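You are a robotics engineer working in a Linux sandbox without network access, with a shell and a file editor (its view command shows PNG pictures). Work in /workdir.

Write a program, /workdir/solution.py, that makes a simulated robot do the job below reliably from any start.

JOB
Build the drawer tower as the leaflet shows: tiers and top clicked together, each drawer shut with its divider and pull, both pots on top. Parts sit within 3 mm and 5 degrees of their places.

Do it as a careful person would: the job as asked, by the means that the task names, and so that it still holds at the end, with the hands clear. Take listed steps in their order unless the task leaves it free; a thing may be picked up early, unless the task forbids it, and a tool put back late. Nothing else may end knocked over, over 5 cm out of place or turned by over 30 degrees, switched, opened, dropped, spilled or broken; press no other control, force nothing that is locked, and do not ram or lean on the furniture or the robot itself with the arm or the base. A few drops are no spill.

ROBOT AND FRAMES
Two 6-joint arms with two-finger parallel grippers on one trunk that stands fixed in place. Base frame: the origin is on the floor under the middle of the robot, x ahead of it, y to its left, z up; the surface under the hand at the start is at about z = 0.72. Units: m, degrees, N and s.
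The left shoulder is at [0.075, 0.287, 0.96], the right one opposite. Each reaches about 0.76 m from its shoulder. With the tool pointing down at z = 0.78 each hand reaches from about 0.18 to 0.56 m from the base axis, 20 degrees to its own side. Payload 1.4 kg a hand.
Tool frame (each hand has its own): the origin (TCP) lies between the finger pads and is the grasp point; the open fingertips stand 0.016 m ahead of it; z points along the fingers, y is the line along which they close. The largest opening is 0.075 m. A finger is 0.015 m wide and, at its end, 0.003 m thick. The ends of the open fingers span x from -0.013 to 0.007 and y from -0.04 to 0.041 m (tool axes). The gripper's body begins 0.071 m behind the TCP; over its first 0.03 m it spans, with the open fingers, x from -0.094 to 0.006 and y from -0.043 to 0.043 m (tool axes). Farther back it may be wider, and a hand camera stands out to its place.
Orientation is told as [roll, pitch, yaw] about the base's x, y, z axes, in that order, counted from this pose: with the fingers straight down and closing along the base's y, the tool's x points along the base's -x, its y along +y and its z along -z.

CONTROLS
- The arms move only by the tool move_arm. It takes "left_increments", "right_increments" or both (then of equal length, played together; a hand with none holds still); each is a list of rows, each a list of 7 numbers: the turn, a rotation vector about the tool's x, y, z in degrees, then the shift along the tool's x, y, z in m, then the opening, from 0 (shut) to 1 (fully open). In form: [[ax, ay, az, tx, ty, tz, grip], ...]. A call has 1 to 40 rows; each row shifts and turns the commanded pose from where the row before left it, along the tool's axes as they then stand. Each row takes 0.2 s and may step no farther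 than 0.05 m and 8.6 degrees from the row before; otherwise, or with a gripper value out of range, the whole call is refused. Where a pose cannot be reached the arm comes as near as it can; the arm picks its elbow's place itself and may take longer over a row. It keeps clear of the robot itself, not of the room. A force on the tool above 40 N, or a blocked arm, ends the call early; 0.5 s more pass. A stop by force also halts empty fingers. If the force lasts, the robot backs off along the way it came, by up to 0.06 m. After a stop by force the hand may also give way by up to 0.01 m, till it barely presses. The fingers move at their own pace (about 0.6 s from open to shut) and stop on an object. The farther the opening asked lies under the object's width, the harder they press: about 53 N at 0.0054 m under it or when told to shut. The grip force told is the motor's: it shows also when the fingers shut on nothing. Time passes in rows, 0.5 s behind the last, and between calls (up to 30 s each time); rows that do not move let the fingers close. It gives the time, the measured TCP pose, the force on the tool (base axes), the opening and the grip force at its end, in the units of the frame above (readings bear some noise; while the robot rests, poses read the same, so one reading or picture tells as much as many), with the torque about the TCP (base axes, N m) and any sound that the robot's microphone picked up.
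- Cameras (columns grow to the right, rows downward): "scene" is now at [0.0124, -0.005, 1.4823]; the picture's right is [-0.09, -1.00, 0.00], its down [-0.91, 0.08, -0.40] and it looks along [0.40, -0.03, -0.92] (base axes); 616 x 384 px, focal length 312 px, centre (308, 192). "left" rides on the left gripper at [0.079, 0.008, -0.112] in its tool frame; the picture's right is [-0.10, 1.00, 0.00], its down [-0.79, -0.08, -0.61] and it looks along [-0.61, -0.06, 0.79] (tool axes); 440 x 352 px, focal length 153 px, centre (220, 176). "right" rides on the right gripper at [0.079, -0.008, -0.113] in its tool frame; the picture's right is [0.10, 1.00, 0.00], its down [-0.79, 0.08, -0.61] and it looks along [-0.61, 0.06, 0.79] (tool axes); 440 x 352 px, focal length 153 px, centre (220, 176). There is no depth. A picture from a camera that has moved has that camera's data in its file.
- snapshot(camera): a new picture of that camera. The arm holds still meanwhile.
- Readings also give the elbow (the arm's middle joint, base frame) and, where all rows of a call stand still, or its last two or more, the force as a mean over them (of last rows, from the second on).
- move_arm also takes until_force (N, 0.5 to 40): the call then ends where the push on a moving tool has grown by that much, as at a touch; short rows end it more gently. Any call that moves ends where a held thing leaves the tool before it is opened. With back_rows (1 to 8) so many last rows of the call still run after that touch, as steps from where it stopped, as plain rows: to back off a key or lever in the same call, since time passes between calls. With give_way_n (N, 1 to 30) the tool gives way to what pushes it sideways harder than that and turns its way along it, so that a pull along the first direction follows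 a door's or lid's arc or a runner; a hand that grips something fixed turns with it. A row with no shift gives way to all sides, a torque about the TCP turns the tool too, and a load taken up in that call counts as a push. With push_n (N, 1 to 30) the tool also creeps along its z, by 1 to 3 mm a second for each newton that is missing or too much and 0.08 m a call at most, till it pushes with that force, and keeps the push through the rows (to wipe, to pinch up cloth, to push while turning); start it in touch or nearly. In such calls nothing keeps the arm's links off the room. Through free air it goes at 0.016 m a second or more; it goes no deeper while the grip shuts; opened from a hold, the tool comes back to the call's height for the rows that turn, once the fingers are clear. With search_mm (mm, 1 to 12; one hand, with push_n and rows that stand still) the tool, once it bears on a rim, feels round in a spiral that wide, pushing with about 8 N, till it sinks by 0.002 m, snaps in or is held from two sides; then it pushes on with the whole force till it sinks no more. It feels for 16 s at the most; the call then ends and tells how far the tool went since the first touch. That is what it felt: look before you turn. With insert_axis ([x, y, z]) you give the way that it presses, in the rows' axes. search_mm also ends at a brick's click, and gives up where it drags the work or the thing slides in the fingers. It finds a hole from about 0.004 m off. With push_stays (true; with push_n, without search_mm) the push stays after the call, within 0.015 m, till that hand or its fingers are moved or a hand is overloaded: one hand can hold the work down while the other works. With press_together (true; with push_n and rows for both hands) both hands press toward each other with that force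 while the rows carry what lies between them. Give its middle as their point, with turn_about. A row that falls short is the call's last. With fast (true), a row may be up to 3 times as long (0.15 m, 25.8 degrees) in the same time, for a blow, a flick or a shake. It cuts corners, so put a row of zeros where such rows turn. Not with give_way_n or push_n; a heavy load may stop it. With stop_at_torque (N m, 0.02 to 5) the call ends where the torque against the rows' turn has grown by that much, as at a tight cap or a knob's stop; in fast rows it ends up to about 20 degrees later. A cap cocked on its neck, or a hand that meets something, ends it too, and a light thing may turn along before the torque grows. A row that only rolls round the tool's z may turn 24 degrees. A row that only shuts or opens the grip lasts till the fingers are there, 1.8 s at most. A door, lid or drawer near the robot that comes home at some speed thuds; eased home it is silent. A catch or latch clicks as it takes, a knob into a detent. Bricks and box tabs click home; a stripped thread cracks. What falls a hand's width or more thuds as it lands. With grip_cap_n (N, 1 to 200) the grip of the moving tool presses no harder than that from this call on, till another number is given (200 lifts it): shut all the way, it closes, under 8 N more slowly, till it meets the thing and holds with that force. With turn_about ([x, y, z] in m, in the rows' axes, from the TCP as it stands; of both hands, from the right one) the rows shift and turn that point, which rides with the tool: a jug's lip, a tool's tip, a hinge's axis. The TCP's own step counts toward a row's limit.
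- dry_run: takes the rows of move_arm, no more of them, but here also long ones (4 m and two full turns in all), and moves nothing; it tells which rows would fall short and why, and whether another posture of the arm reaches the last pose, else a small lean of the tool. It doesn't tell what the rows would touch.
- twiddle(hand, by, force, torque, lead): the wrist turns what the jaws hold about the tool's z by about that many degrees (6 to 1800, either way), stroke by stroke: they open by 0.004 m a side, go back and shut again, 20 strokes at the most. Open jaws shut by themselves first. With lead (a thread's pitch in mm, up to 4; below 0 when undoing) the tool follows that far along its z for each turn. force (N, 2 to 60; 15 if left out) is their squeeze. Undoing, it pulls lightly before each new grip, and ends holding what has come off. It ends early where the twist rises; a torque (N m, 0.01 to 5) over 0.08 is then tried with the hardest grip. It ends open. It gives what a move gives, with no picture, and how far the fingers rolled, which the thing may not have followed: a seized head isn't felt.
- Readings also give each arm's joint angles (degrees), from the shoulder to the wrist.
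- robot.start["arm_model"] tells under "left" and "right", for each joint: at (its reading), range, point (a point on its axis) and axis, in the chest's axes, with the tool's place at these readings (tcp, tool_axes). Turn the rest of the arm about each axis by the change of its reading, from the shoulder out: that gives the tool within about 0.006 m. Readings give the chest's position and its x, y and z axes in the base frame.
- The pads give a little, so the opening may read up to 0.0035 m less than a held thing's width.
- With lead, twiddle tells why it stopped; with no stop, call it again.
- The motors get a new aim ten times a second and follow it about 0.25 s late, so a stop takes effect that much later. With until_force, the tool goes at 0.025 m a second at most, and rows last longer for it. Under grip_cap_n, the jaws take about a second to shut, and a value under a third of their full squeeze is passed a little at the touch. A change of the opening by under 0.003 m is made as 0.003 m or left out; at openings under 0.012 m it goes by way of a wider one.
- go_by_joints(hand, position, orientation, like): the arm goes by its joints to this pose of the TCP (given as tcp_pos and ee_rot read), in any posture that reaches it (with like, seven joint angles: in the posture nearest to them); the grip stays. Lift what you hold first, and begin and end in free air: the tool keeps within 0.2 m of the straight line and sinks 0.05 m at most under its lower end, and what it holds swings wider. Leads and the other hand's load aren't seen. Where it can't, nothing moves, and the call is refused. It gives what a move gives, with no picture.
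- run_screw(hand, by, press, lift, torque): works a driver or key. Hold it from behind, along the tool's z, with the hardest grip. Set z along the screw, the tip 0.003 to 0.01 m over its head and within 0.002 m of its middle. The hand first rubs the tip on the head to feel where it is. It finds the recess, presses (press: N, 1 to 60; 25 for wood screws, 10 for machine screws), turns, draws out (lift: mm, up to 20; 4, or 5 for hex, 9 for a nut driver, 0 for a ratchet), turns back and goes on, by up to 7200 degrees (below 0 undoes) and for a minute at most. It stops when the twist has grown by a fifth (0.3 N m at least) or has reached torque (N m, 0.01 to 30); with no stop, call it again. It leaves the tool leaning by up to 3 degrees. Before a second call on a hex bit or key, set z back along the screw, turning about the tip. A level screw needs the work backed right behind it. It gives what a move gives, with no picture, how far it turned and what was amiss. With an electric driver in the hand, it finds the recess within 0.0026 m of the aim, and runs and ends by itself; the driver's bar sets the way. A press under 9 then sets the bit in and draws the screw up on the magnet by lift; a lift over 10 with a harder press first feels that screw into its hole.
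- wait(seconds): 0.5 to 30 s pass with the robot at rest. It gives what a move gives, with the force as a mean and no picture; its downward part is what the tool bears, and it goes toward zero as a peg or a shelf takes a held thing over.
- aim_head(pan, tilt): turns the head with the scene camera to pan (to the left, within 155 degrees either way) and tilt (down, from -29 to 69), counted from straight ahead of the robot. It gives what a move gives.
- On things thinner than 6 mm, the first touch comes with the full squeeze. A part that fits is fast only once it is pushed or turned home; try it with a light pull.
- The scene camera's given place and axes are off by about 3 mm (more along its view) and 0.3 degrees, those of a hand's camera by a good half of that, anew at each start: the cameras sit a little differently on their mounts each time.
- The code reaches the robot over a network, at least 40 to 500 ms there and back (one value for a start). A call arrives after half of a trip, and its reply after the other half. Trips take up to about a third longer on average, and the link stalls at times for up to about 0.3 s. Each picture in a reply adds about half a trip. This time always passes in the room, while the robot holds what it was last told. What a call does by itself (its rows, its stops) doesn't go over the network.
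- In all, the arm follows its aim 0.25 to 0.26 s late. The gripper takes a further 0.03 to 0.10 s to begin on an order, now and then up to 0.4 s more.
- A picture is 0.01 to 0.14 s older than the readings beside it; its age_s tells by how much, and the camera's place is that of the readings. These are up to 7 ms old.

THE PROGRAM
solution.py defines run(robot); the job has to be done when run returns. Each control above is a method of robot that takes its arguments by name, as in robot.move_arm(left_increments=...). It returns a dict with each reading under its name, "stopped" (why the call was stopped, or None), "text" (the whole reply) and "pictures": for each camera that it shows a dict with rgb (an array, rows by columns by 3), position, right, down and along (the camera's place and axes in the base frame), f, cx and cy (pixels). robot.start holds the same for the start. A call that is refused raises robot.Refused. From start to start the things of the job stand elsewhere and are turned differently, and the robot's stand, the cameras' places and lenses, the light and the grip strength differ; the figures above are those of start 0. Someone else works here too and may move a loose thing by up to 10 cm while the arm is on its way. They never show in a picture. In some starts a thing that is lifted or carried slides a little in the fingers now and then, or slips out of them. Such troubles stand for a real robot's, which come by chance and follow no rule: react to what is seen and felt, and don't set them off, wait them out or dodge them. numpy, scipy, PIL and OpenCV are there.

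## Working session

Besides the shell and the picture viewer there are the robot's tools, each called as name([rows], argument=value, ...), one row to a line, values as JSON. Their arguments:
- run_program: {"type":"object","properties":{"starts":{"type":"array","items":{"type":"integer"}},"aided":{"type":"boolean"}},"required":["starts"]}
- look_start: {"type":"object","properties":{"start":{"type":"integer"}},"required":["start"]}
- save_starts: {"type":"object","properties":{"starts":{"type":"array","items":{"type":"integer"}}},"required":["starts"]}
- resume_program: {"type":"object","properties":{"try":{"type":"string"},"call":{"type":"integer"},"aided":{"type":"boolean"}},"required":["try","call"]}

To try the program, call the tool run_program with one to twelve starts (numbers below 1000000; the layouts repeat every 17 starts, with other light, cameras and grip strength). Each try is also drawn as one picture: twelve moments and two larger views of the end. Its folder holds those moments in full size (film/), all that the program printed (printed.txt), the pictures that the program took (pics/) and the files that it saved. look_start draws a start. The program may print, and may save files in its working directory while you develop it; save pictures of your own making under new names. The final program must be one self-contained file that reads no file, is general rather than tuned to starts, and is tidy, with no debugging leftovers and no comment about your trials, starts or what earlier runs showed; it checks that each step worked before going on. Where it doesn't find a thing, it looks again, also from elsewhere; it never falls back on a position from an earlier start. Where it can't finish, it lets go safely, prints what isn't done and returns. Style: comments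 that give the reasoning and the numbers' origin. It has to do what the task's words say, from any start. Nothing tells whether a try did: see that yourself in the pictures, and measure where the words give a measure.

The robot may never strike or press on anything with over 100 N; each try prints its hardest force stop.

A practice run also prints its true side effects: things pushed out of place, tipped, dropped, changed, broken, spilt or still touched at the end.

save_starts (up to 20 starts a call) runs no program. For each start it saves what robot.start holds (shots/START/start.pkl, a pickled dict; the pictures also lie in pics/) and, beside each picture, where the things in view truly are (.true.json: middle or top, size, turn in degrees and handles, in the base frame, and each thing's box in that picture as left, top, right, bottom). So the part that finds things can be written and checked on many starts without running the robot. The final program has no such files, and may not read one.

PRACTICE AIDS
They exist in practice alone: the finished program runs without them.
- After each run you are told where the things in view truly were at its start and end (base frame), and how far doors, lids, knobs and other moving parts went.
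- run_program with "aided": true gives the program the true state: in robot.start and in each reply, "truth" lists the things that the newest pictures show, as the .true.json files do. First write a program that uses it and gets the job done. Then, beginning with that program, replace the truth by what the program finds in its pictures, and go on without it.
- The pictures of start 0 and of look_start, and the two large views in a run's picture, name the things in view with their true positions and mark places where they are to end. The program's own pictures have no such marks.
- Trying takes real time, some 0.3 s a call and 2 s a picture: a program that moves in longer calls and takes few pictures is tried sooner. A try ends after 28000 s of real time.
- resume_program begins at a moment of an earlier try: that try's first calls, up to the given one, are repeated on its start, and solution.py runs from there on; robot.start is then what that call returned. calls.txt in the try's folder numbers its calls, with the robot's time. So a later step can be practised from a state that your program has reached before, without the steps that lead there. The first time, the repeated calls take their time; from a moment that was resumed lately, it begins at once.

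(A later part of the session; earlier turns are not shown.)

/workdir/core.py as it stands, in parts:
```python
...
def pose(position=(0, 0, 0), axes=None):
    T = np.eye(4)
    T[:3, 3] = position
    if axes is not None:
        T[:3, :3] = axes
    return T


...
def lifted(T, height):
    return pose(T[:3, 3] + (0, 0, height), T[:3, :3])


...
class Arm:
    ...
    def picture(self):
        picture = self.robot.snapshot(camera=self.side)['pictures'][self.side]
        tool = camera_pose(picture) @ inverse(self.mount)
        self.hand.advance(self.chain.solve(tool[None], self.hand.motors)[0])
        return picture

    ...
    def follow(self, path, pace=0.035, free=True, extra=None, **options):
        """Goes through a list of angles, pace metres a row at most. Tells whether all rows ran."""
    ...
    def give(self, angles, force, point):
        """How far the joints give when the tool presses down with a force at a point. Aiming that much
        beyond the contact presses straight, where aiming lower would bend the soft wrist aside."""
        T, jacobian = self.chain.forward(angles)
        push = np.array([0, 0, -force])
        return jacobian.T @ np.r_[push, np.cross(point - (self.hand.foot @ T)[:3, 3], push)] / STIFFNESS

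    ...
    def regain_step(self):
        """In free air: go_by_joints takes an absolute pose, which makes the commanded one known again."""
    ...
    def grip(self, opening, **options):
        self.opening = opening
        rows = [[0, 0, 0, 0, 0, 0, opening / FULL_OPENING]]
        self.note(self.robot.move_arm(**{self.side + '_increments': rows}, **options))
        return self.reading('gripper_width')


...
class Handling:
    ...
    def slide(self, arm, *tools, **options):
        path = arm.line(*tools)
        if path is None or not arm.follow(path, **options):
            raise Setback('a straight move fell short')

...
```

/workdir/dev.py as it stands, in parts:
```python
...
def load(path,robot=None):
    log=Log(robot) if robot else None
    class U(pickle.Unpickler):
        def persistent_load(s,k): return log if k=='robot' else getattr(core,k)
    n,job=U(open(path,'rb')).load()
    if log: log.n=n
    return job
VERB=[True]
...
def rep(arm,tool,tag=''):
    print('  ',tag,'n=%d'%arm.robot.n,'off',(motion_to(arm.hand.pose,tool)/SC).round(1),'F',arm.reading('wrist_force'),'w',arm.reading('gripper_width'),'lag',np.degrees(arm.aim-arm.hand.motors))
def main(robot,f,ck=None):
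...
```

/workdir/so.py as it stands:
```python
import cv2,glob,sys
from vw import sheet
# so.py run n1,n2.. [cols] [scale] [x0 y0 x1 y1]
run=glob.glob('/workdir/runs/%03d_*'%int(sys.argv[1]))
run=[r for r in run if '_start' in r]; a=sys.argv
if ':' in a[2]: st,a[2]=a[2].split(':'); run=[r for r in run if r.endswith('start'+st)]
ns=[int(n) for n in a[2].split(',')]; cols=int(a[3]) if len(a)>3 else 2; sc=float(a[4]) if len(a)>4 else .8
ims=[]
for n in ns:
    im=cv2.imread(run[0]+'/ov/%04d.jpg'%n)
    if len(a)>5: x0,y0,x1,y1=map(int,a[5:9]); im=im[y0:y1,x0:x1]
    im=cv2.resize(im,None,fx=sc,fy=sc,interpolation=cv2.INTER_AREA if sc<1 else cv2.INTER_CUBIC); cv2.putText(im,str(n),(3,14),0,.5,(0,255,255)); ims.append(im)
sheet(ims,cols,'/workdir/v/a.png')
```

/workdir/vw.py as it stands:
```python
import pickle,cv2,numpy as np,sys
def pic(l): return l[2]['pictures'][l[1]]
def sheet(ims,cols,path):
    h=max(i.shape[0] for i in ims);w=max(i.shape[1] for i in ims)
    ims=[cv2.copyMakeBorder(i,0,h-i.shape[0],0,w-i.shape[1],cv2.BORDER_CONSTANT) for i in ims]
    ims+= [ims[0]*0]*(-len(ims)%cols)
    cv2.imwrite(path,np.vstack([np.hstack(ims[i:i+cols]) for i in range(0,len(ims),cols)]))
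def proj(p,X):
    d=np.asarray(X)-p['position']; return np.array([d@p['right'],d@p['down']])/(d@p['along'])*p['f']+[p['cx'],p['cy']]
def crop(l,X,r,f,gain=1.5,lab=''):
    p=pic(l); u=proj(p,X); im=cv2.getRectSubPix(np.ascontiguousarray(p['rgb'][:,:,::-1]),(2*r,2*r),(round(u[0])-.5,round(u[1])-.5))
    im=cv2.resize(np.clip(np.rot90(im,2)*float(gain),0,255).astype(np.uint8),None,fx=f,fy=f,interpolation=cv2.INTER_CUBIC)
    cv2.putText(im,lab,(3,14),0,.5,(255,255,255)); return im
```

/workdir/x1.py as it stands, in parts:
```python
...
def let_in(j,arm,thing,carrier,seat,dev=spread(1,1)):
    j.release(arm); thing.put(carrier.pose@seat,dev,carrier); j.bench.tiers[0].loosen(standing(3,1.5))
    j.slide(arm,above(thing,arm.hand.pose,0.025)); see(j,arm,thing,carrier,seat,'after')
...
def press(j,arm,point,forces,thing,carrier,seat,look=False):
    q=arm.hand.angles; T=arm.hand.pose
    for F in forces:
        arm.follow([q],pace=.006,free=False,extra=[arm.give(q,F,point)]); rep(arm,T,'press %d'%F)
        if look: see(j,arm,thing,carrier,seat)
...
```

```bash
cd /workdir; sed 's/ lag.*//; s/doubt.*F/F/' runs/020_start0/log.txt
```

```text
    (0, 0) rel [-0.2  0.   6.3  0.1  0.2 -0.2] true [-0.7 -0.7  7.  -1. ] F [-0.7, 1.9, -0.3]
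    down rel [ 0.3  0.1  1.1  0.  -0.3 -0. ] true [0. 0. 2. 0.] F [-0.1, 0.1, 1.0]
    (1, 0) rel [ 0.1 -0.2  6.8 -0.1  0.1 -0. ] true [-0.7 -0.7  7.   0. ] F [1.0, -2.2, -0.7]
    down rel [ 0.3  0.1 -0.2 -0.  -0.2 -0. ] true [0. 0. 0. 0.] F [-0.7, 0.4, 1.0]
    (-1, 0) rel [-2.   0.1  7.5 -0.   0.1 -0.1] true [-2.8  0.   8.   0. ] F [-0.1, -0.5, 0.8]
    down rel [-2.4  0.7  4.7  0.  -0.1 -0. ] true [-3.5  0.7  5.   0. ] F [-1.7, 2.6, 3.8]
    (0, 1) rel [-1.1  1.2  6.5  0.1  0.2 -0.2] true [-2.1  0.7  7.  -1. ] F [-2.7, 4.0, -1.0]
    down rel [ 0.   0.7 -0.1 -0.   0.1  0.1] true [-0.7  0.7  0.   0. ] F [1.8, -2.6, 1.5]
    (0, -1) rel [-1.6 -1.9  5.6 -0.2  0.4  0.1] true [-1.4 -1.4  6.   0. ] F [-0.6, 1.3, -1.8]
    down rel [-0.1 -0.6  1.   0.2 -0.   0.1] true [-0.7 -0.7  1.   0. ] F [-0.5, -0.7, 1.5]
    (2, 0) rel [ 0.5  0.2  6.1 -0.1  0.3  0. ] true [0.7 0.7 7.  0. ] F [-0.4, 0.1, -0.7]
    down rel [ 1.7 -0.   4.7 -0.1 -0.   0. ] true [0.7 0.7 5.  0. ] F [-0.9, 0.7, 1.5]
    (-2, 0) rel [-2.8  0.1  7.1 -0.1  0.1  0. ] true [-3.5  0.7  8.   0. ] F [-1.8, 2.4, -1.0]
    down rel [-0.4 -0.1  0.7 -0.1 -0.4  0.1] true [-0.7  0.7  1.   0. ] F [1.3, -1.1, 1.1]
    (0, 2) rel [-0.9  1.5  7.1  0.1  0.3 -0.1] true [-1.4  1.4  7.  -1. ] F [-1.3, 0.9, -1.6]
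    down rel [ 0.4  0.2  3.6 -0.3 -0.3 -0. ] true [ 0.  0.  4. -1.] F [1.4, -2.9, 1.3]
    (0, -2) rel [-0.7 -1.6  6.6 -0.1  0.   0.2] true [ 0.  -1.4  7.   0. ] F [-1.1, 1.1, -1.9]
    down rel [ 1.  -2.   4.2  0.2 -0.2 -0.2] true [ 0.7 -2.1  5.  -1. ] F [0.6, -2.5, 3.5]
    (3, 0) rel [ 0.7 -0.5  6.1 -0.   0.4 -0. ] true [ 0.7 -0.7  7.  -1. ] F [0.9, -4.4, -2.3]
    down rel [2.5 0.8 4.4 0.1 0.1 0. ] true [2.8 1.4 5.  0. ] F [-0.1, 0.6, 4.7]
    (0, 3) rel [-2.6  4.   5.8  0.1  0.3  0.1] true [-2.1  3.5  6.   0. ] F [2.1, -2.1, -2.3]
    down rel [ 1.4  1.8  4.6 -0.  -0.1 -0.2] true [ 1.4  1.4  5.  -1. ] F [1.8, -2.1, 5.1]
    (0, 0) rel [-0.6 -0.2  6.6 -0.1  0.3  0.2] true [0. 0. 7. 0.] F [2.9, -4.0, -1.4]
    down rel [ 0.3 -0.1  3.2 -0.1 -0.2 -0. ] true [ 0.  0.  4. -1.] F [-0.7, -0.6, 1.3]
== checkpoint tier_down call 242 t=351
   press 3 n=243 off [-0.3  0.4 -3.7 -0.   0.1  0. ] F [0.1, -2.4, 1.5] w 0.0086
     rel [-0.6 -0.2 -0.3 -0.2 -0.1 -0.1] true [ 0.  0.  0. -1.] F [0.1, -2.4, 1.5]
   press 6 n=245 off [-0.3 -0.  -4.2 -0.2  0.   0. ] F [1.8, -3.2, 4.6] w 0.0086
     rel [-0.5 -0.2 -0.5 -0.2 -0.2 -0.1] true [ 0.  0.  0. -1.] F [1.8, -3.2, 4.6]
   press 9 n=247 off [-0.8  0.4 -4.4 -0.2  0.1 -0. ] F [-1.3, -0.3, 4.4] w 0.0086
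     rel [-0.7 -0.4 -0.7 -0.3 -0.2 -0.1] true [ 0.  0.  0. -1.] F [-1.3, -0.3, 4.4]
   press 12 n=249 off [-1.1 -0.5 -4.8 -0.4  0.1 -0.1] F [0.6, 0.6, 7.3] w 0.0086
     rel [-0.5 -0.8 -1.  -0.3 -0.4 -0.1] true [ 0.  0.  0. -1.] F [0.6, 0.6, 7.3]
   press 15 n=251 off [-0.9  0.1 -5.5 -0.3  0.1  0. ] F [-1.3, 1.7, 8.8] w 0.0086
     rel [-0.6 -0.6 -1.9 -0.3 -0.3 -0.1] true [0. 0. 0. 0.] F [-1.3, 1.7, 8.8]
   press 18 n=253 off [-0.4  0.1 -5.8 -0.2 -0.1  0.1] F [-1.5, 0.2, 13.9] w 0.0086
     rel [-0.4 -0.4 -2.2 -0.3 -0.4 -0. ] true [ 0.  0. -1.  0.] F [-1.5, 0.2, 13.9]
   press 22 n=255 off [-0.5 -0.2 -5.9 -0.3 -0.   0. ] F [0.7, -1.8, 17.0] w 0.0086
     rel [-0.5 -0.5 -2.6 -0.3 -0.4 -0.1] true [ 0.  0. -1.  0.] F [0.7, -1.8, 17.0]
   press 26 n=257 off [-0.7  0.1 -6.4 -0.3  0.1  0. ] F [-0.3, 2.1, 21.2] w 0.0086
     rel [-0.7 -0.6 -2.9 -0.3 -0.3 -0.1] true [ 0.  0. -1.  0.] F [-0.3, 2.1, 21.2]
   press 0 n=259 off [ 1.3 -1.1  2.7 -0.2 -0.4  0.1] F [-0.5, 1.0, -1.8] w 0.0086
     rel [ 0.3  0.8  5.3 -0.  -0.4  0.2] true [0. 0. 1. 0.] F [-0.5, 1.0, -1.8]
    pulled rel [-0.5  1.1 13.1 -0.  -0.4  0.2] true [-0.7  0.7  9.   0. ] F [-1.0, 0.2, -2.2]
```

```bash
cd /workdir; python3 - <<'E'
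import pickle,glob
for f in ['runs/019_start0/calls.pkl','runs/020_start0/calls.pkl']:
    c=pickle.load(open(f,'rb')); keys=set()
    for n,name,kw,r in c: keys|=set(r)
    print(keys)
    print([(n,l) for n,name,kw,r in c for l in r.get('text','').split('\n') if 'click' in l or 'sound' in l or 'thud' in l])
E
python3 so.py 20 242,258,260,262 2 0.9 80 200 800 700
```

```text
{'truth', 'left_joint angles', 'left_mean force', 'right_grasp_force', 'right_tcp_pos', 'right_elbow', 'text', 'left_wrist_torque', 'left_ee_rot', 'right_mean force', 'right_gripper_width', 'right_joint angles', 'stopped', 'left_tcp_pos', 'left_wrist_force', 'left_elbow', 'left_grasp_force', 'right_ee_rot', "left joints allow a turn about the tool's z of", "right joints allow a turn about the tool's z of", 'right_wrist_force', 'left_gripper_width', 'head pan, tilt', 'taken', 'right_wrist_torque', 'clock', 'chest position', 'chest axes'}
[]
{'truth', 'left_joint angles', 'right_grasp_force', 'right_tcp_pos', 'right_elbow', 'text', 'left_wrist_torque', 'left_ee_rot', 'right_gripper_width', 'right_joint angles', 'stopped', 'left_tcp_pos', 'left_wrist_force', 'left_elbow', 'left_grasp_force', 'right_ee_rot', "left joints allow a turn about the tool's z of", 'right_wrist_force', 'left_gripper_width', 'head pan, tilt', 'taken', 'right_wrist_torque', 'clock', 'chest position', 'chest axes'}
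[]
```

View /workdir/v/a.png

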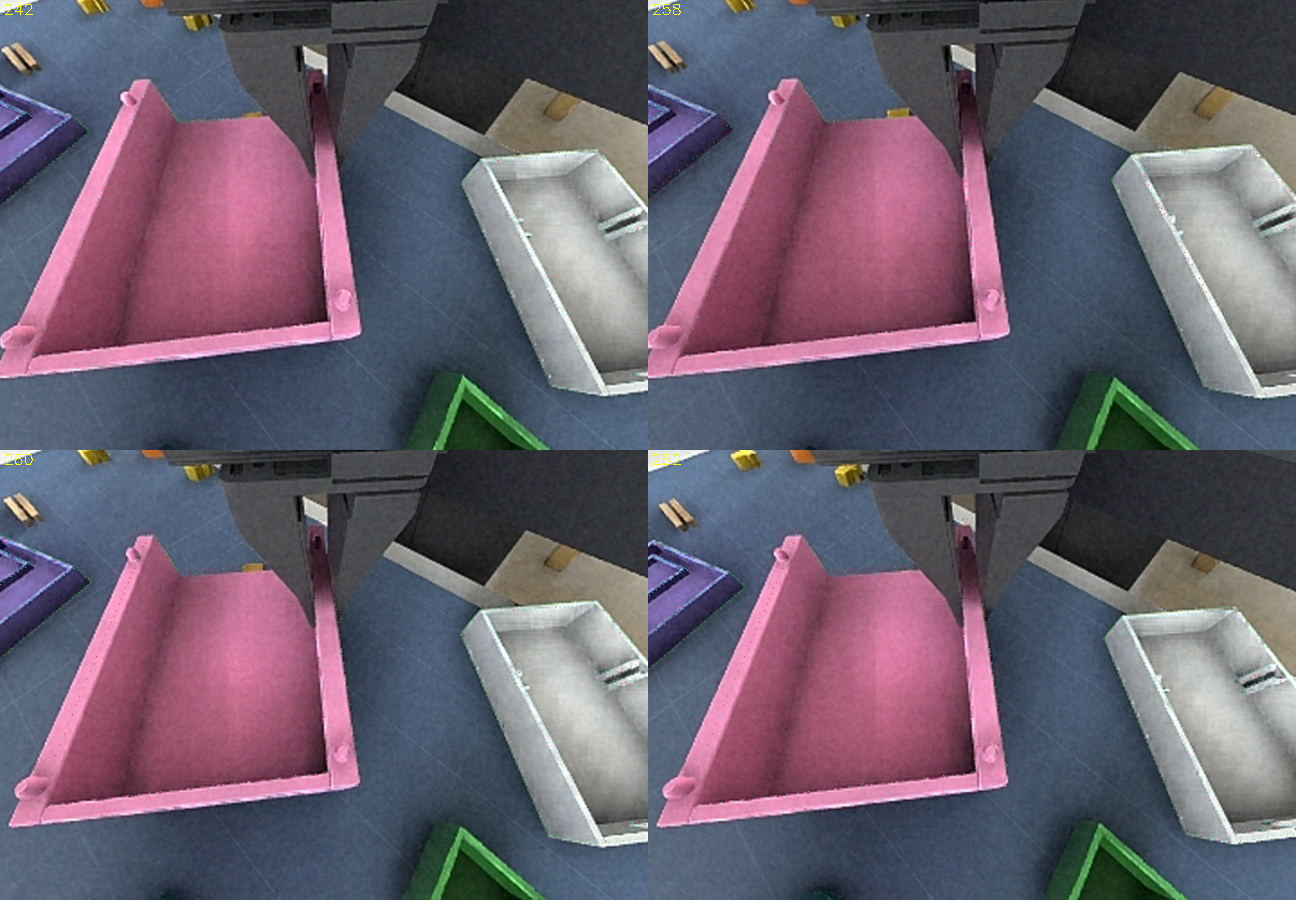

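```bash
cd /workdir; python3 - <<'E'
import pickle,glob
c=pickle.load(open('runs/020_start0/calls.pkl','rb'))
for n,name,kw,r in c:
    if n>=240:
        if name=='snapshot': print(n,[(t['name'][7:11],t['centre'][2],t['tilt'],t['foot_top_z']) for t in r['truth'] if abs(t['centre'][0]-.33)<.04 and abs(t['centre'][1]+.04)<.04])
        else: print(n,r['clock'],r['left_tcp_pos'],r['left_ee_rot'],r['left_wrist_force'],r['left_gripper_width'],r['left_grasp_force'])
print(c[-1][3]['text'],c[-1][3]['taken']); print(c[-1][3]['truth'][0])
E
```

```text
240 [('tier', 0.751, 0, [0.726, 0.776]), ('pull', 0.757, 3, [0.747, 0.768]), ('rawe', 0.75, 0, [0.733, 0.768]), ('divi', 0.752, 0, [0.737, 0.767]), ('tier', 0.803, 0, [0.778, 0.828]), ('ard', 0.727, 0, [0.72, 0.735])]
241 350.7 [0.3046, 0.0069, 0.8112] [0.6, 1.2, -134.2] [-0.7, -0.6, 1.3] 0.0086 53.3
242 [('tier', 0.751, 0, [0.726, 0.776]), ('pull', 0.757, 3, [0.747, 0.768]), ('rawe', 0.75, 0, [0.733, 0.768]), ('divi', 0.752, 0, [0.737, 0.767]), ('tier', 0.8, 0, [0.774, 0.825]), ('ard', 0.727, 0, [0.72, 0.735])]
243 352.3 [0.3036, 0.0075, 0.8079] [0.4, 1.1, -134.3] [0.1, -2.4, 1.5] 0.0086 53.1
244 [('tier', 0.751, 0, [0.726, 0.776]), ('pull', 0.757, 3, [0.747, 0.768]), ('rawe', 0.75, 0, [0.733, 0.768]), ('divi', 0.752, 0, [0.737, 0.767]), ('tier', 0.796, 0, [0.771, 0.822]), ('ard', 0.727, 0, [0.72, 0.735])]
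245 353.8 [0.3024, 0.0063, 0.8073] [0.5, 1.0, -134.5] [1.8, -3.2, 4.6] 0.0086 52.9
246 [('tier', 0.751, 0, [0.726, 0.776]), ('pull', 0.757, 3, [0.747, 0.768]), ('rawe', 0.75, 0, [0.733, 0.768]), ('divi', 0.752, 0, [0.737, 0.767]), ('tier', 0.796, 0, [0.771, 0.822]), ('ard', 0.727, 0, [0.72, 0.735])]
247 355.4 [0.3024, 0.0073, 0.807] [0.4, 0.9, -134.4] [-1.3, -0.3, 4.4] 0.0086 53.1
248 [('tier', 0.751, 0, [0.726, 0.776]), ('pull', 0.757, 3, [0.747, 0.768]), ('rawe', 0.75, 0, [0.733, 0.768]), ('divi', 0.752, 0, [0.737, 0.767]), ('tier', 0.796, 0, [0.771, 0.822]), ('ard', 0.727, 0, [0.72, 0.735])]
249 357.0 [0.3011, 0.006, 0.8063] [0.5, 0.8, -134.6] [0.6, 0.6, 7.3] 0.0086 53.1
250 [('tier', 0.751, 0, [0.726, 0.776]), ('pull', 0.757, 3, [0.747, 0.768]), ('rawe', 0.75, 0, [0.733, 0.768]), ('divi', 0.752, 0, [0.737, 0.767]), ('tier', 0.796, 1, [0.77, 0.822]), ('ard', 0.727, 0, [0.72, 0.735])]
251 358.6 [0.3018, 0.0074, 0.8054] [0.4, 0.8, -134.3] [-1.3, 1.7, 8.8] 0.0086 52.6
252 [('tier', 0.751, 0, [0.726, 0.776]), ('pull', 0.757, 3, [0.747, 0.767]), ('rawe', 0.75, 0, [0.733, 0.768]), ('divi', 0.752, 0, [0.737, 0.767]), ('tier', 0.796, 1, [0.77, 0.821]), ('ard', 0.727, 0, [0.72, 0.735])]
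253 360.3 [0.3018, 0.0073, 0.8049] [0.4, 0.9, -134.3] [-1.5, 0.2, 13.9] 0.0086 53.2
254 [('tier', 0.751, 0, [0.726, 0.776]), ('pull', 0.757, 3, [0.747, 0.767]), ('rawe', 0.75, 0, [0.733, 0.768]), ('divi', 0.752, 0, [0.737, 0.767]), ('tier', 0.795, 1, [0.77, 0.821]), ('ard', 0.727, 0, [0.72, 0.735])]
255 361.9 [0.3017, 0.0071, 0.8046] [0.4, 0.8, -134.3] [0.7, -1.8, 17.0] 0.0086 53.0
256 [('tier', 0.751, 0, [0.726, 0.776]), ('pull', 0.757, 3, [0.747, 0.767]), ('rawe', 0.75, 0, [0.733, 0.768]), ('divi', 0.752, 0, [0.737, 0.767]), ('tier', 0.795, 1, [0.77, 0.821]), ('ard', 0.727, 0, [0.72, 0.735])]
257 363.6 [0.3008, 0.0071, 0.804] [0.3, 0.8, -134.4] [-0.3, 2.1, 21.2] 0.0086 53.0
258 [('tier', 0.751, 0, [0.726, 0.776]), ('pull', 0.757, 3, [0.747, 0.767]), ('rawe', 0.75, 0, [0.733, 0.768]), ('divi', 0.752, 0, [0.737, 0.767]), ('tier', 0.795, 1, [0.769, 0.821]), ('ard', 0.727, 0, [0.72, 0.735])]
259 367.4 [0.3039, 0.0067, 0.8133] [0.6, 1.2, -134.1] [-0.5, 1.0, -1.8] 0.0086 53.2
260 [('tier', 0.751, 0, [0.726, 0.776]), ('pull', 0.757, 3, [0.747, 0.768]), ('rawe', 0.75, 0, [0.733, 0.768]), ('divi', 0.752, 0, [0.737, 0.767]), ('tier', 0.797, 0, [0.771, 0.822]), ('ard', 0.727, 0, [0.72, 0.735])]
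261 368.9 [0.3044, 0.0078, 0.8213] [0.7, 1.2, -133.9] [-1.0, 0.2, -2.2] 0.0086 53.2
262 [('tier', 0.751, 0, [0.726, 0.776]), ('pull', 0.757, 3, [0.747, 0.768]), ('rawe', 0.75, 0, [0.733, 0.768]), ('divi', 0.752, 0, [0.737, 0.767]), ('tier', 0.805, 0, [0.779, 0.83]), ('ard', 0.727, 0, [0.72, 0.735])]
taken 
{'name': 'drawer tier', 'centre': [0.345, -0.018, 0.751], 'size': [0.104, 0.124, 0.05], 'yaw': -45.0, 'tilt': 0, 'foot_top_z': [0.726, 0.776]}
```

```bash
cd /workdir; cat > solution.py <<'E'
import sys; sys.path.insert(0,'/workdir')
from x1 import *
def tz(j,arm,tag):
    arm.picture(); print(tag,[(t['name'][7:11],t['centre'],t['tilt'],t['foot_top_z']) for t in j.bench.robot.truth if abs(t['centre'][0]-.345)<.02 and abs(t['centre'][1]+.02)<.02 and 'tier' in t['name']])
def f(j):
    b=j.bench; r=b.robot; t0=time.time(); VERB[0]=False
    arm=b.arms[0]; thing,carrier=b.tiers[1],b.tiers[0]; seat=pose(Z*.045)
    press(j,arm,arm.hand.pose[:3,3],(5,0),thing,carrier,seat); G=arm.hand.pose
    let_in(j,arm,thing,carrier,seat); tz(j,arm,'rest'); arm.grip(0.0)
    T=pose(thing.pose[:3,3]+Z*(.0065+TIP),G[:3,:3]); j.slide(arm,lifted(T,.06),lifted(T,.01)); j.slide(arm,lifted(T,-.001),free=False); q=arm.hand.angles
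    for F in (5,10,15,20,25,30,35,38,0):
        ok=arm.follow([q],pace=.004,free=False,extra=[arm.give(q,F,T[:3,3])]); rep(arm,T,'press %d'%F); tz(j,arm,'')
        if not ok: break
    j.slide(arm,lifted(T,.06),free=False); arm.regain_step(); arm.grip(.025); j.slide(arm,lifted(G,.04),G); arm.grip(0.0); j.slide(arm,lifted(G,.012),free=False); tz(j,arm,'lifted')
def run(robot): main(robot,f,'/workdir/runs/020_start0/ck_tier_down.pkl')
E
```

```text
(no output)
```

resume_program(try="020_start0", call=242, aided=true)

```text
start 0: the program ran to its end; ended at 399 s after 33 calls; force stops 0; side effects: none; picture: runs/021_start0/film.png
truly, at the start (base frame, m): drawer tier middle [0.399, -0.083, 0.751], turned -9.0 degrees; drawer pull middle [0.336, -0.334, 0.736], turned -94.0 degrees; small drawer middle [0.229, 0.146, 0.743], turned 134.0 degrees; drawer divider middle [0.48, -0.366, 0.741], turned -90.0 degrees; drawer pull middle [0.273, -0.417, 0.736], turned 90.0 degrees; small drawer middle [0.251, -0.12, 0.743], turned -86.0 degrees; drawer divider middle [0.428, -0.366, 0.741], turned -90.0 degrees; drawer divider middle [0.376, -0.366, 0.741], turned -90.0 degrees; drawer pull middle [0.208, -0.275, 0.736], turned 106.0 degrees; small drawer middle [0.246, 0.327, 0.743], turned -35.0 degrees; pen cup middle [0.204, -0.377, 0.756], turned -73.0 degrees; clip pot middle [0.286, -0.001, 0.743], turned 94.0 degrees; drawer tier middle [0.467, 0.332, 0.751], turned 136.0 degrees; drawer tier middle [0.479, 0.089, 0.751], turned -70.0 degrees; top tray middle [0.449, -0.24, 0.736], turned -74.0 degrees; work board middle [0.356, -0.066, 0.727], turned -90.0 degrees
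truly, at the end (base frame, m): drawer tier middle [0.345, -0.018, 0.751], turned -45.0 degrees; drawer pull middle [0.296, -0.066, 0.757], turned -45.0 degrees; small drawer middle [0.229, 0.146, 0.743], turned 134.0 degrees; drawer divider middle [0.48, -0.366, 0.741], turned -90.0 degrees; drawer pull middle [0.273, -0.417, 0.736], turned 90.0 degrees; small drawer middle [0.342, -0.02, 0.75], turned -45.0 degrees; drawer divider middle [0.428, -0.366, 0.741], turned -90.0 degrees; drawer pull middle [0.208, -0.275, 0.736], turned 106.0 degrees; small drawer middle [0.246, 0.327, 0.743], turned -35.0 degrees; pen cup middle [0.204, -0.377, 0.756], turned -73.0 degrees; clip pot middle [0.352, 0.128, 0.743], turned 90.0 degrees; drawer tier middle [0.345, -0.018, 0.795], turned -45.0 degrees; drawer tier middle [0.479, 0.089, 0.751], turned -70.0 degrees; top tray middle [0.449, -0.24, 0.736], turned -74.0 degrees; work board middle [0.356, -0.066, 0.727], turned -90.0 degrees; drawer tower leaflet middle [0.673, -0.03, 0.853], turned -88.0 degrees
```

```bash
cd /workdir; sed 's/ lag.*//; s/doubt.*F/F/' runs/021_start0/log.txt
```

```text
   press 5 n=243 off [ 0.  -0.1 -0.7 -0.1 -0.  -0.1] F [1.1, -1.8, 5.4] w 0.0086
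   press 0 n=244 off [ 0.5  0.3  1.  -0.1 -0.3  0.2] F [0.0, -0.8, -0.1] w 0.0086
    after rel [-0.   0.   0.1  0.2  0.3  0. ] true [0. 0. 0. 0.] F [-0.6, 0.0, -3.9]
rest [('tier', [0.345, -0.018, 0.751], 0, [0.726, 0.776]), ('tier', [0.345, -0.018, 0.796], 0, [0.771, 0.822])]
   press 5 n=252 off [-0.1 -1.   0.  -0.3 -0.1 -0.2] F [0.5, -1.3, 6.6] w 0.0
 [('tier', [0.345, -0.018, 0.751], 0, [0.726, 0.776]), ('tier', [0.345, -0.018, 0.796], 0, [0.771, 0.821])]
   press 10 n=254 off [-0.3 -1.  -0.7  0.   0.1 -0.1] F [2.5, -3.6, 9.6] w 0.0
 [('tier', [0.345, -0.018, 0.751], 0, [0.726, 0.776]), ('tier', [0.345, -0.018, 0.795], 0, [0.77, 0.82])]
   press 15 n=256 off [-0.9 -0.9 -1.9 -0.2  0.2 -0.1] F [0.9, -0.9, 13.1] w 0.0
 [('tier', [0.345, -0.018, 0.751], 0, [0.726, 0.776]), ('tier', [0.345, -0.018, 0.795], 0, [0.77, 0.82])]
   press 20 n=258 off [-1.2 -0.6 -2.6 -0.1  0.3 -0.1] F [-1.6, 1.4, 17.9] w 0.0
 [('tier', [0.345, -0.018, 0.751], 0, [0.726, 0.776]), ('tier', [0.345, -0.018, 0.795], 0, [0.77, 0.82])]
   press 25 n=260 off [-1.7 -0.1 -3.5  0.   0.4 -0.1] F [-2.0, 0.5, 23.5] w 0.0
 [('tier', [0.345, -0.018, 0.751], 0, [0.726, 0.776]), ('tier', [0.345, -0.018, 0.795], 0, [0.77, 0.82])]
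   press 30 n=262 off [-3.1  2.  -6.3  0.5  0.8 -0.1] F [-1.0, -0.8, 27.7] w 0.0
 [('tier', [0.345, -0.018, 0.751], 0, [0.726, 0.776]), ('tier', [0.345, -0.018, 0.795], 0, [0.77, 0.82])]
   press 35 n=264 off [ -4.1   3.1 -10.    0.8   1.1  -0.1] F [-3.5, 1.9, 31.9] w 0.0
 [('tier', [0.345, -0.018, 0.751], 0, [0.726, 0.776]), ('tier', [0.345, -0.018, 0.795], 0, [0.77, 0.82])]
   press 38 n=266 off [ -4.2   3.2 -10.2   0.8   1.1  -0.1] F [-1.2, -0.6, 33.9] w 0.0
 [('tier', [0.345, -0.018, 0.751], 0, [0.726, 0.776]), ('tier', [0.345, -0.018, 0.795], 0, [0.77, 0.82])]
   press 0 n=268 off [ 30.8 -33.8 102.6  -7.9 -13.7  -1.3] F [-0.1, -0.3, -1.3] w 0.0
 [('tier', [0.345, -0.018, 0.751], 0, [0.726, 0.776]), ('tier', [0.345, -0.018, 0.795], 0, [0.77, 0.82])]
lifted [('tier', [0.345, -0.018, 0.751], 0, [0.726, 0.776]), ('tier', [0.345, -0.018, 0.795], 0, [0.77, 0.82])]
```

```bash
cd /workdir; python3 - <<'E'
import pickle,glob,numpy as np
np.set_printoptions(precision=3,suppress=True)
c=pickle.load(open('runs/021_start0/calls.pkl','rb'))
for n,name,kw,r in c:
    if 250<=n<=275 and name!='snapshot':
        rows=np.array(kw.get('left_increments',[[0]*7])); print(n,name,r['clock'],len(rows),rows[:,:6].sum(0),r['stopped'],r['left_tcp_pos'],r['left_joint angles'],r['left_wrist_force'])
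print([r['text'] for n,_,_,r in c if n==266][0][:900])
E
```

```text
250 move_arm 361.7 11 [ 1.128 -0.298 -0.015  0.002  0.044  0.068] None [0.3447, -0.02, 0.8088] [54.7, 43.3, 0.0, 84.8, 51.1, 91.5, -79.6] [0.7, 0.2, 1.8]
251 move_arm 362.8 2 [ 0.228 -0.066 -0.018  0.004  0.     0.012] None [0.3463, -0.0191, 0.7977] [54.5, 44.5, 0.0, 85.5, 49.4, 91.5, -79.8] [-0.7, -0.1, 0.9]
252 move_arm 364.4 4 [ 2.09  -0.553  0.204 -0.002 -0.009  0.013] None [0.3454, -0.0197, 0.7966] [54.6, 44.5, 0.0, 85.7, 49.1, 91.3, -79.8] [0.5, -1.3, 6.6]
254 move_arm 366.3 4 [ 2.123 -0.248 -0.448 -0.001 -0.008  0.012] None [0.3454, -0.0195, 0.7959] [54.5, 44.9, 0.0, 85.1, 49.7, 91.3, -79.8] [2.5, -3.6, 9.6]
256 move_arm 368.2 4 [ 1.912 -0.725 -0.077 -0.001 -0.009  0.012] None [0.3446, -0.0196, 0.7947] [54.5, 44.7, 0.0, 85.7, 49.1, 91.1, -79.8] [0.9, -0.9, 13.1]
258 move_arm 370.0 4 [ 2.284 -0.655 -0.069 -0.001 -0.008  0.013] None [0.3439, -0.0196, 0.794] [54.6, 44.9, 0.0, 85.7, 49.1, 91.1, -79.8] [-1.6, 1.4, 17.9]
260 move_arm 372.1 5 [ 2.38  -0.636 -0.114 -0.001 -0.009  0.015] None [0.3434, -0.0192, 0.7931] [54.6, 45.1, 0.0, 85.5, 49.3, 91.0, -79.8] [-2.0, 0.5, 23.5]
262 move_arm 374.1 5 [ 1.985 -0.711 -0.043 -0.001 -0.008  0.015] None [0.3418, -0.0172, 0.7903] [54.6, 45.3, 0.0, 85.8, 49.4, 91.0, -79.8] [-1.0, -0.8, 27.7]
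264 move_arm 376.2 5 [ 2.375 -0.638 -0.28  -0.    -0.009  0.014] None [0.3409, -0.016, 0.7866] [54.6, 45.7, 0.0, 86.0, 49.2, 90.9, -79.8] [-3.5, 1.9, 31.9]
266 move_arm 377.8 3 [ 1.423 -0.382 -0.136 -0.    -0.006  0.009] None [0.3405, -0.0162, 0.7864] [54.7, 45.8, 0.0, 86.0, 49.2, 90.9, -79.8] [-1.2, -0.6, 33.9]
268 move_arm 385.9 33 [-17.895   4.429   0.731   0.005   0.069  -0.111] None [0.3765, -0.052, 0.8996] [56.1, 34.5, 0.0, 81.1, 49.6, 98.2, -80.3] [-0.1, -0.3, -1.3]
270 move_arm 388.8 9 [ 1.224  0.089  0.368  0.004  0.001 -0.057] None [0.3629, -0.0432, 0.9592] [57.1, 29.2, 0.0, 75.7, 60.3, 98.8, -79.7] [-2.6, 3.5, -0.4]
271 move_arm 389.9 1 [0. 0. 0. 0. 0. 0.] None [0.3626, -0.0434, 0.9591] [57.1, 29.2, 0.0, 75.7, 60.3, 98.6, -79.7] [-2.0, 2.0, 0.3]
272 move_arm 394.8 21 [ 0.036 -0.03   0.055 -0.018 -0.055  0.035] None [0.33, -0.0251, 0.9019] [59.8, 24.1, 0.0, 96.4, 45.2, 99.4, -77.1] [-0.3, 2.0, 0.9]
273 move_arm 396.0 1 [0. 0. 0. 0. 0. 0.] None [0.3296, -0.0252, 0.9008] [59.7, 24.2, 0.0, 96.4, 45.2, 99.2, -77.1] [-0.8, 0.6, 1.4]
274 move_arm 398.7 10 [ 8.123 -2.234 -1.392  0.006 -0.026  0.027] None [0.3217, -0.0068, 0.8697] [57.6, 27.5, 0.0, 96.9, 48.0, 94.7, -77.0] [-0.2, -0.2, 1.6]
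clock: 377.8
left_tcp_pos: [0.3405, -0.0162, 0.7864]
left_ee_rot: [-0.8, 1.1, -134.5]
left_wrist_force: [-1.2, -0.6, 33.9]
left_wrist_torque: [-0.23, 0.03, -0.07]
left_gripper_width: 0.0
left_grasp_force: 36.9
left_joint angles: [54.7, 45.8, 0.0, 86.0, 49.2, 90.9, -79.8]
left_elbow: [0.181, 0.1289, 1.1441]
right_tcp_pos: [0.2582, -0.4153, 1.0001]
right_ee_rot: [2.4, 1.5, -4.0]
right_wrist_force: [0.9, 0.4, 0.0]
right_wrist_torque: [-0.04, -0.03, 0.01]
right_gripper_width: 0.0168
right_grasp_force: 0.0
right_joint angles: [-27.1, 1.6, 0.0, 98.7, 82.0, 88.4, -23.0]
right_elbow: [0.0841, -0.3118, 1.2239]
left joints allow a turn about the tool's z of: [30.0, -200.0]
chest position: [-0.0005, -0.0001, 0.9599]
chest axes: [[1.0, 0.0, 0.0004], [0.0, 1.0, 0.0], [-0.0004, 0.0, 1.0]]
head pan, tilt: [-5.0, 66.6]
```

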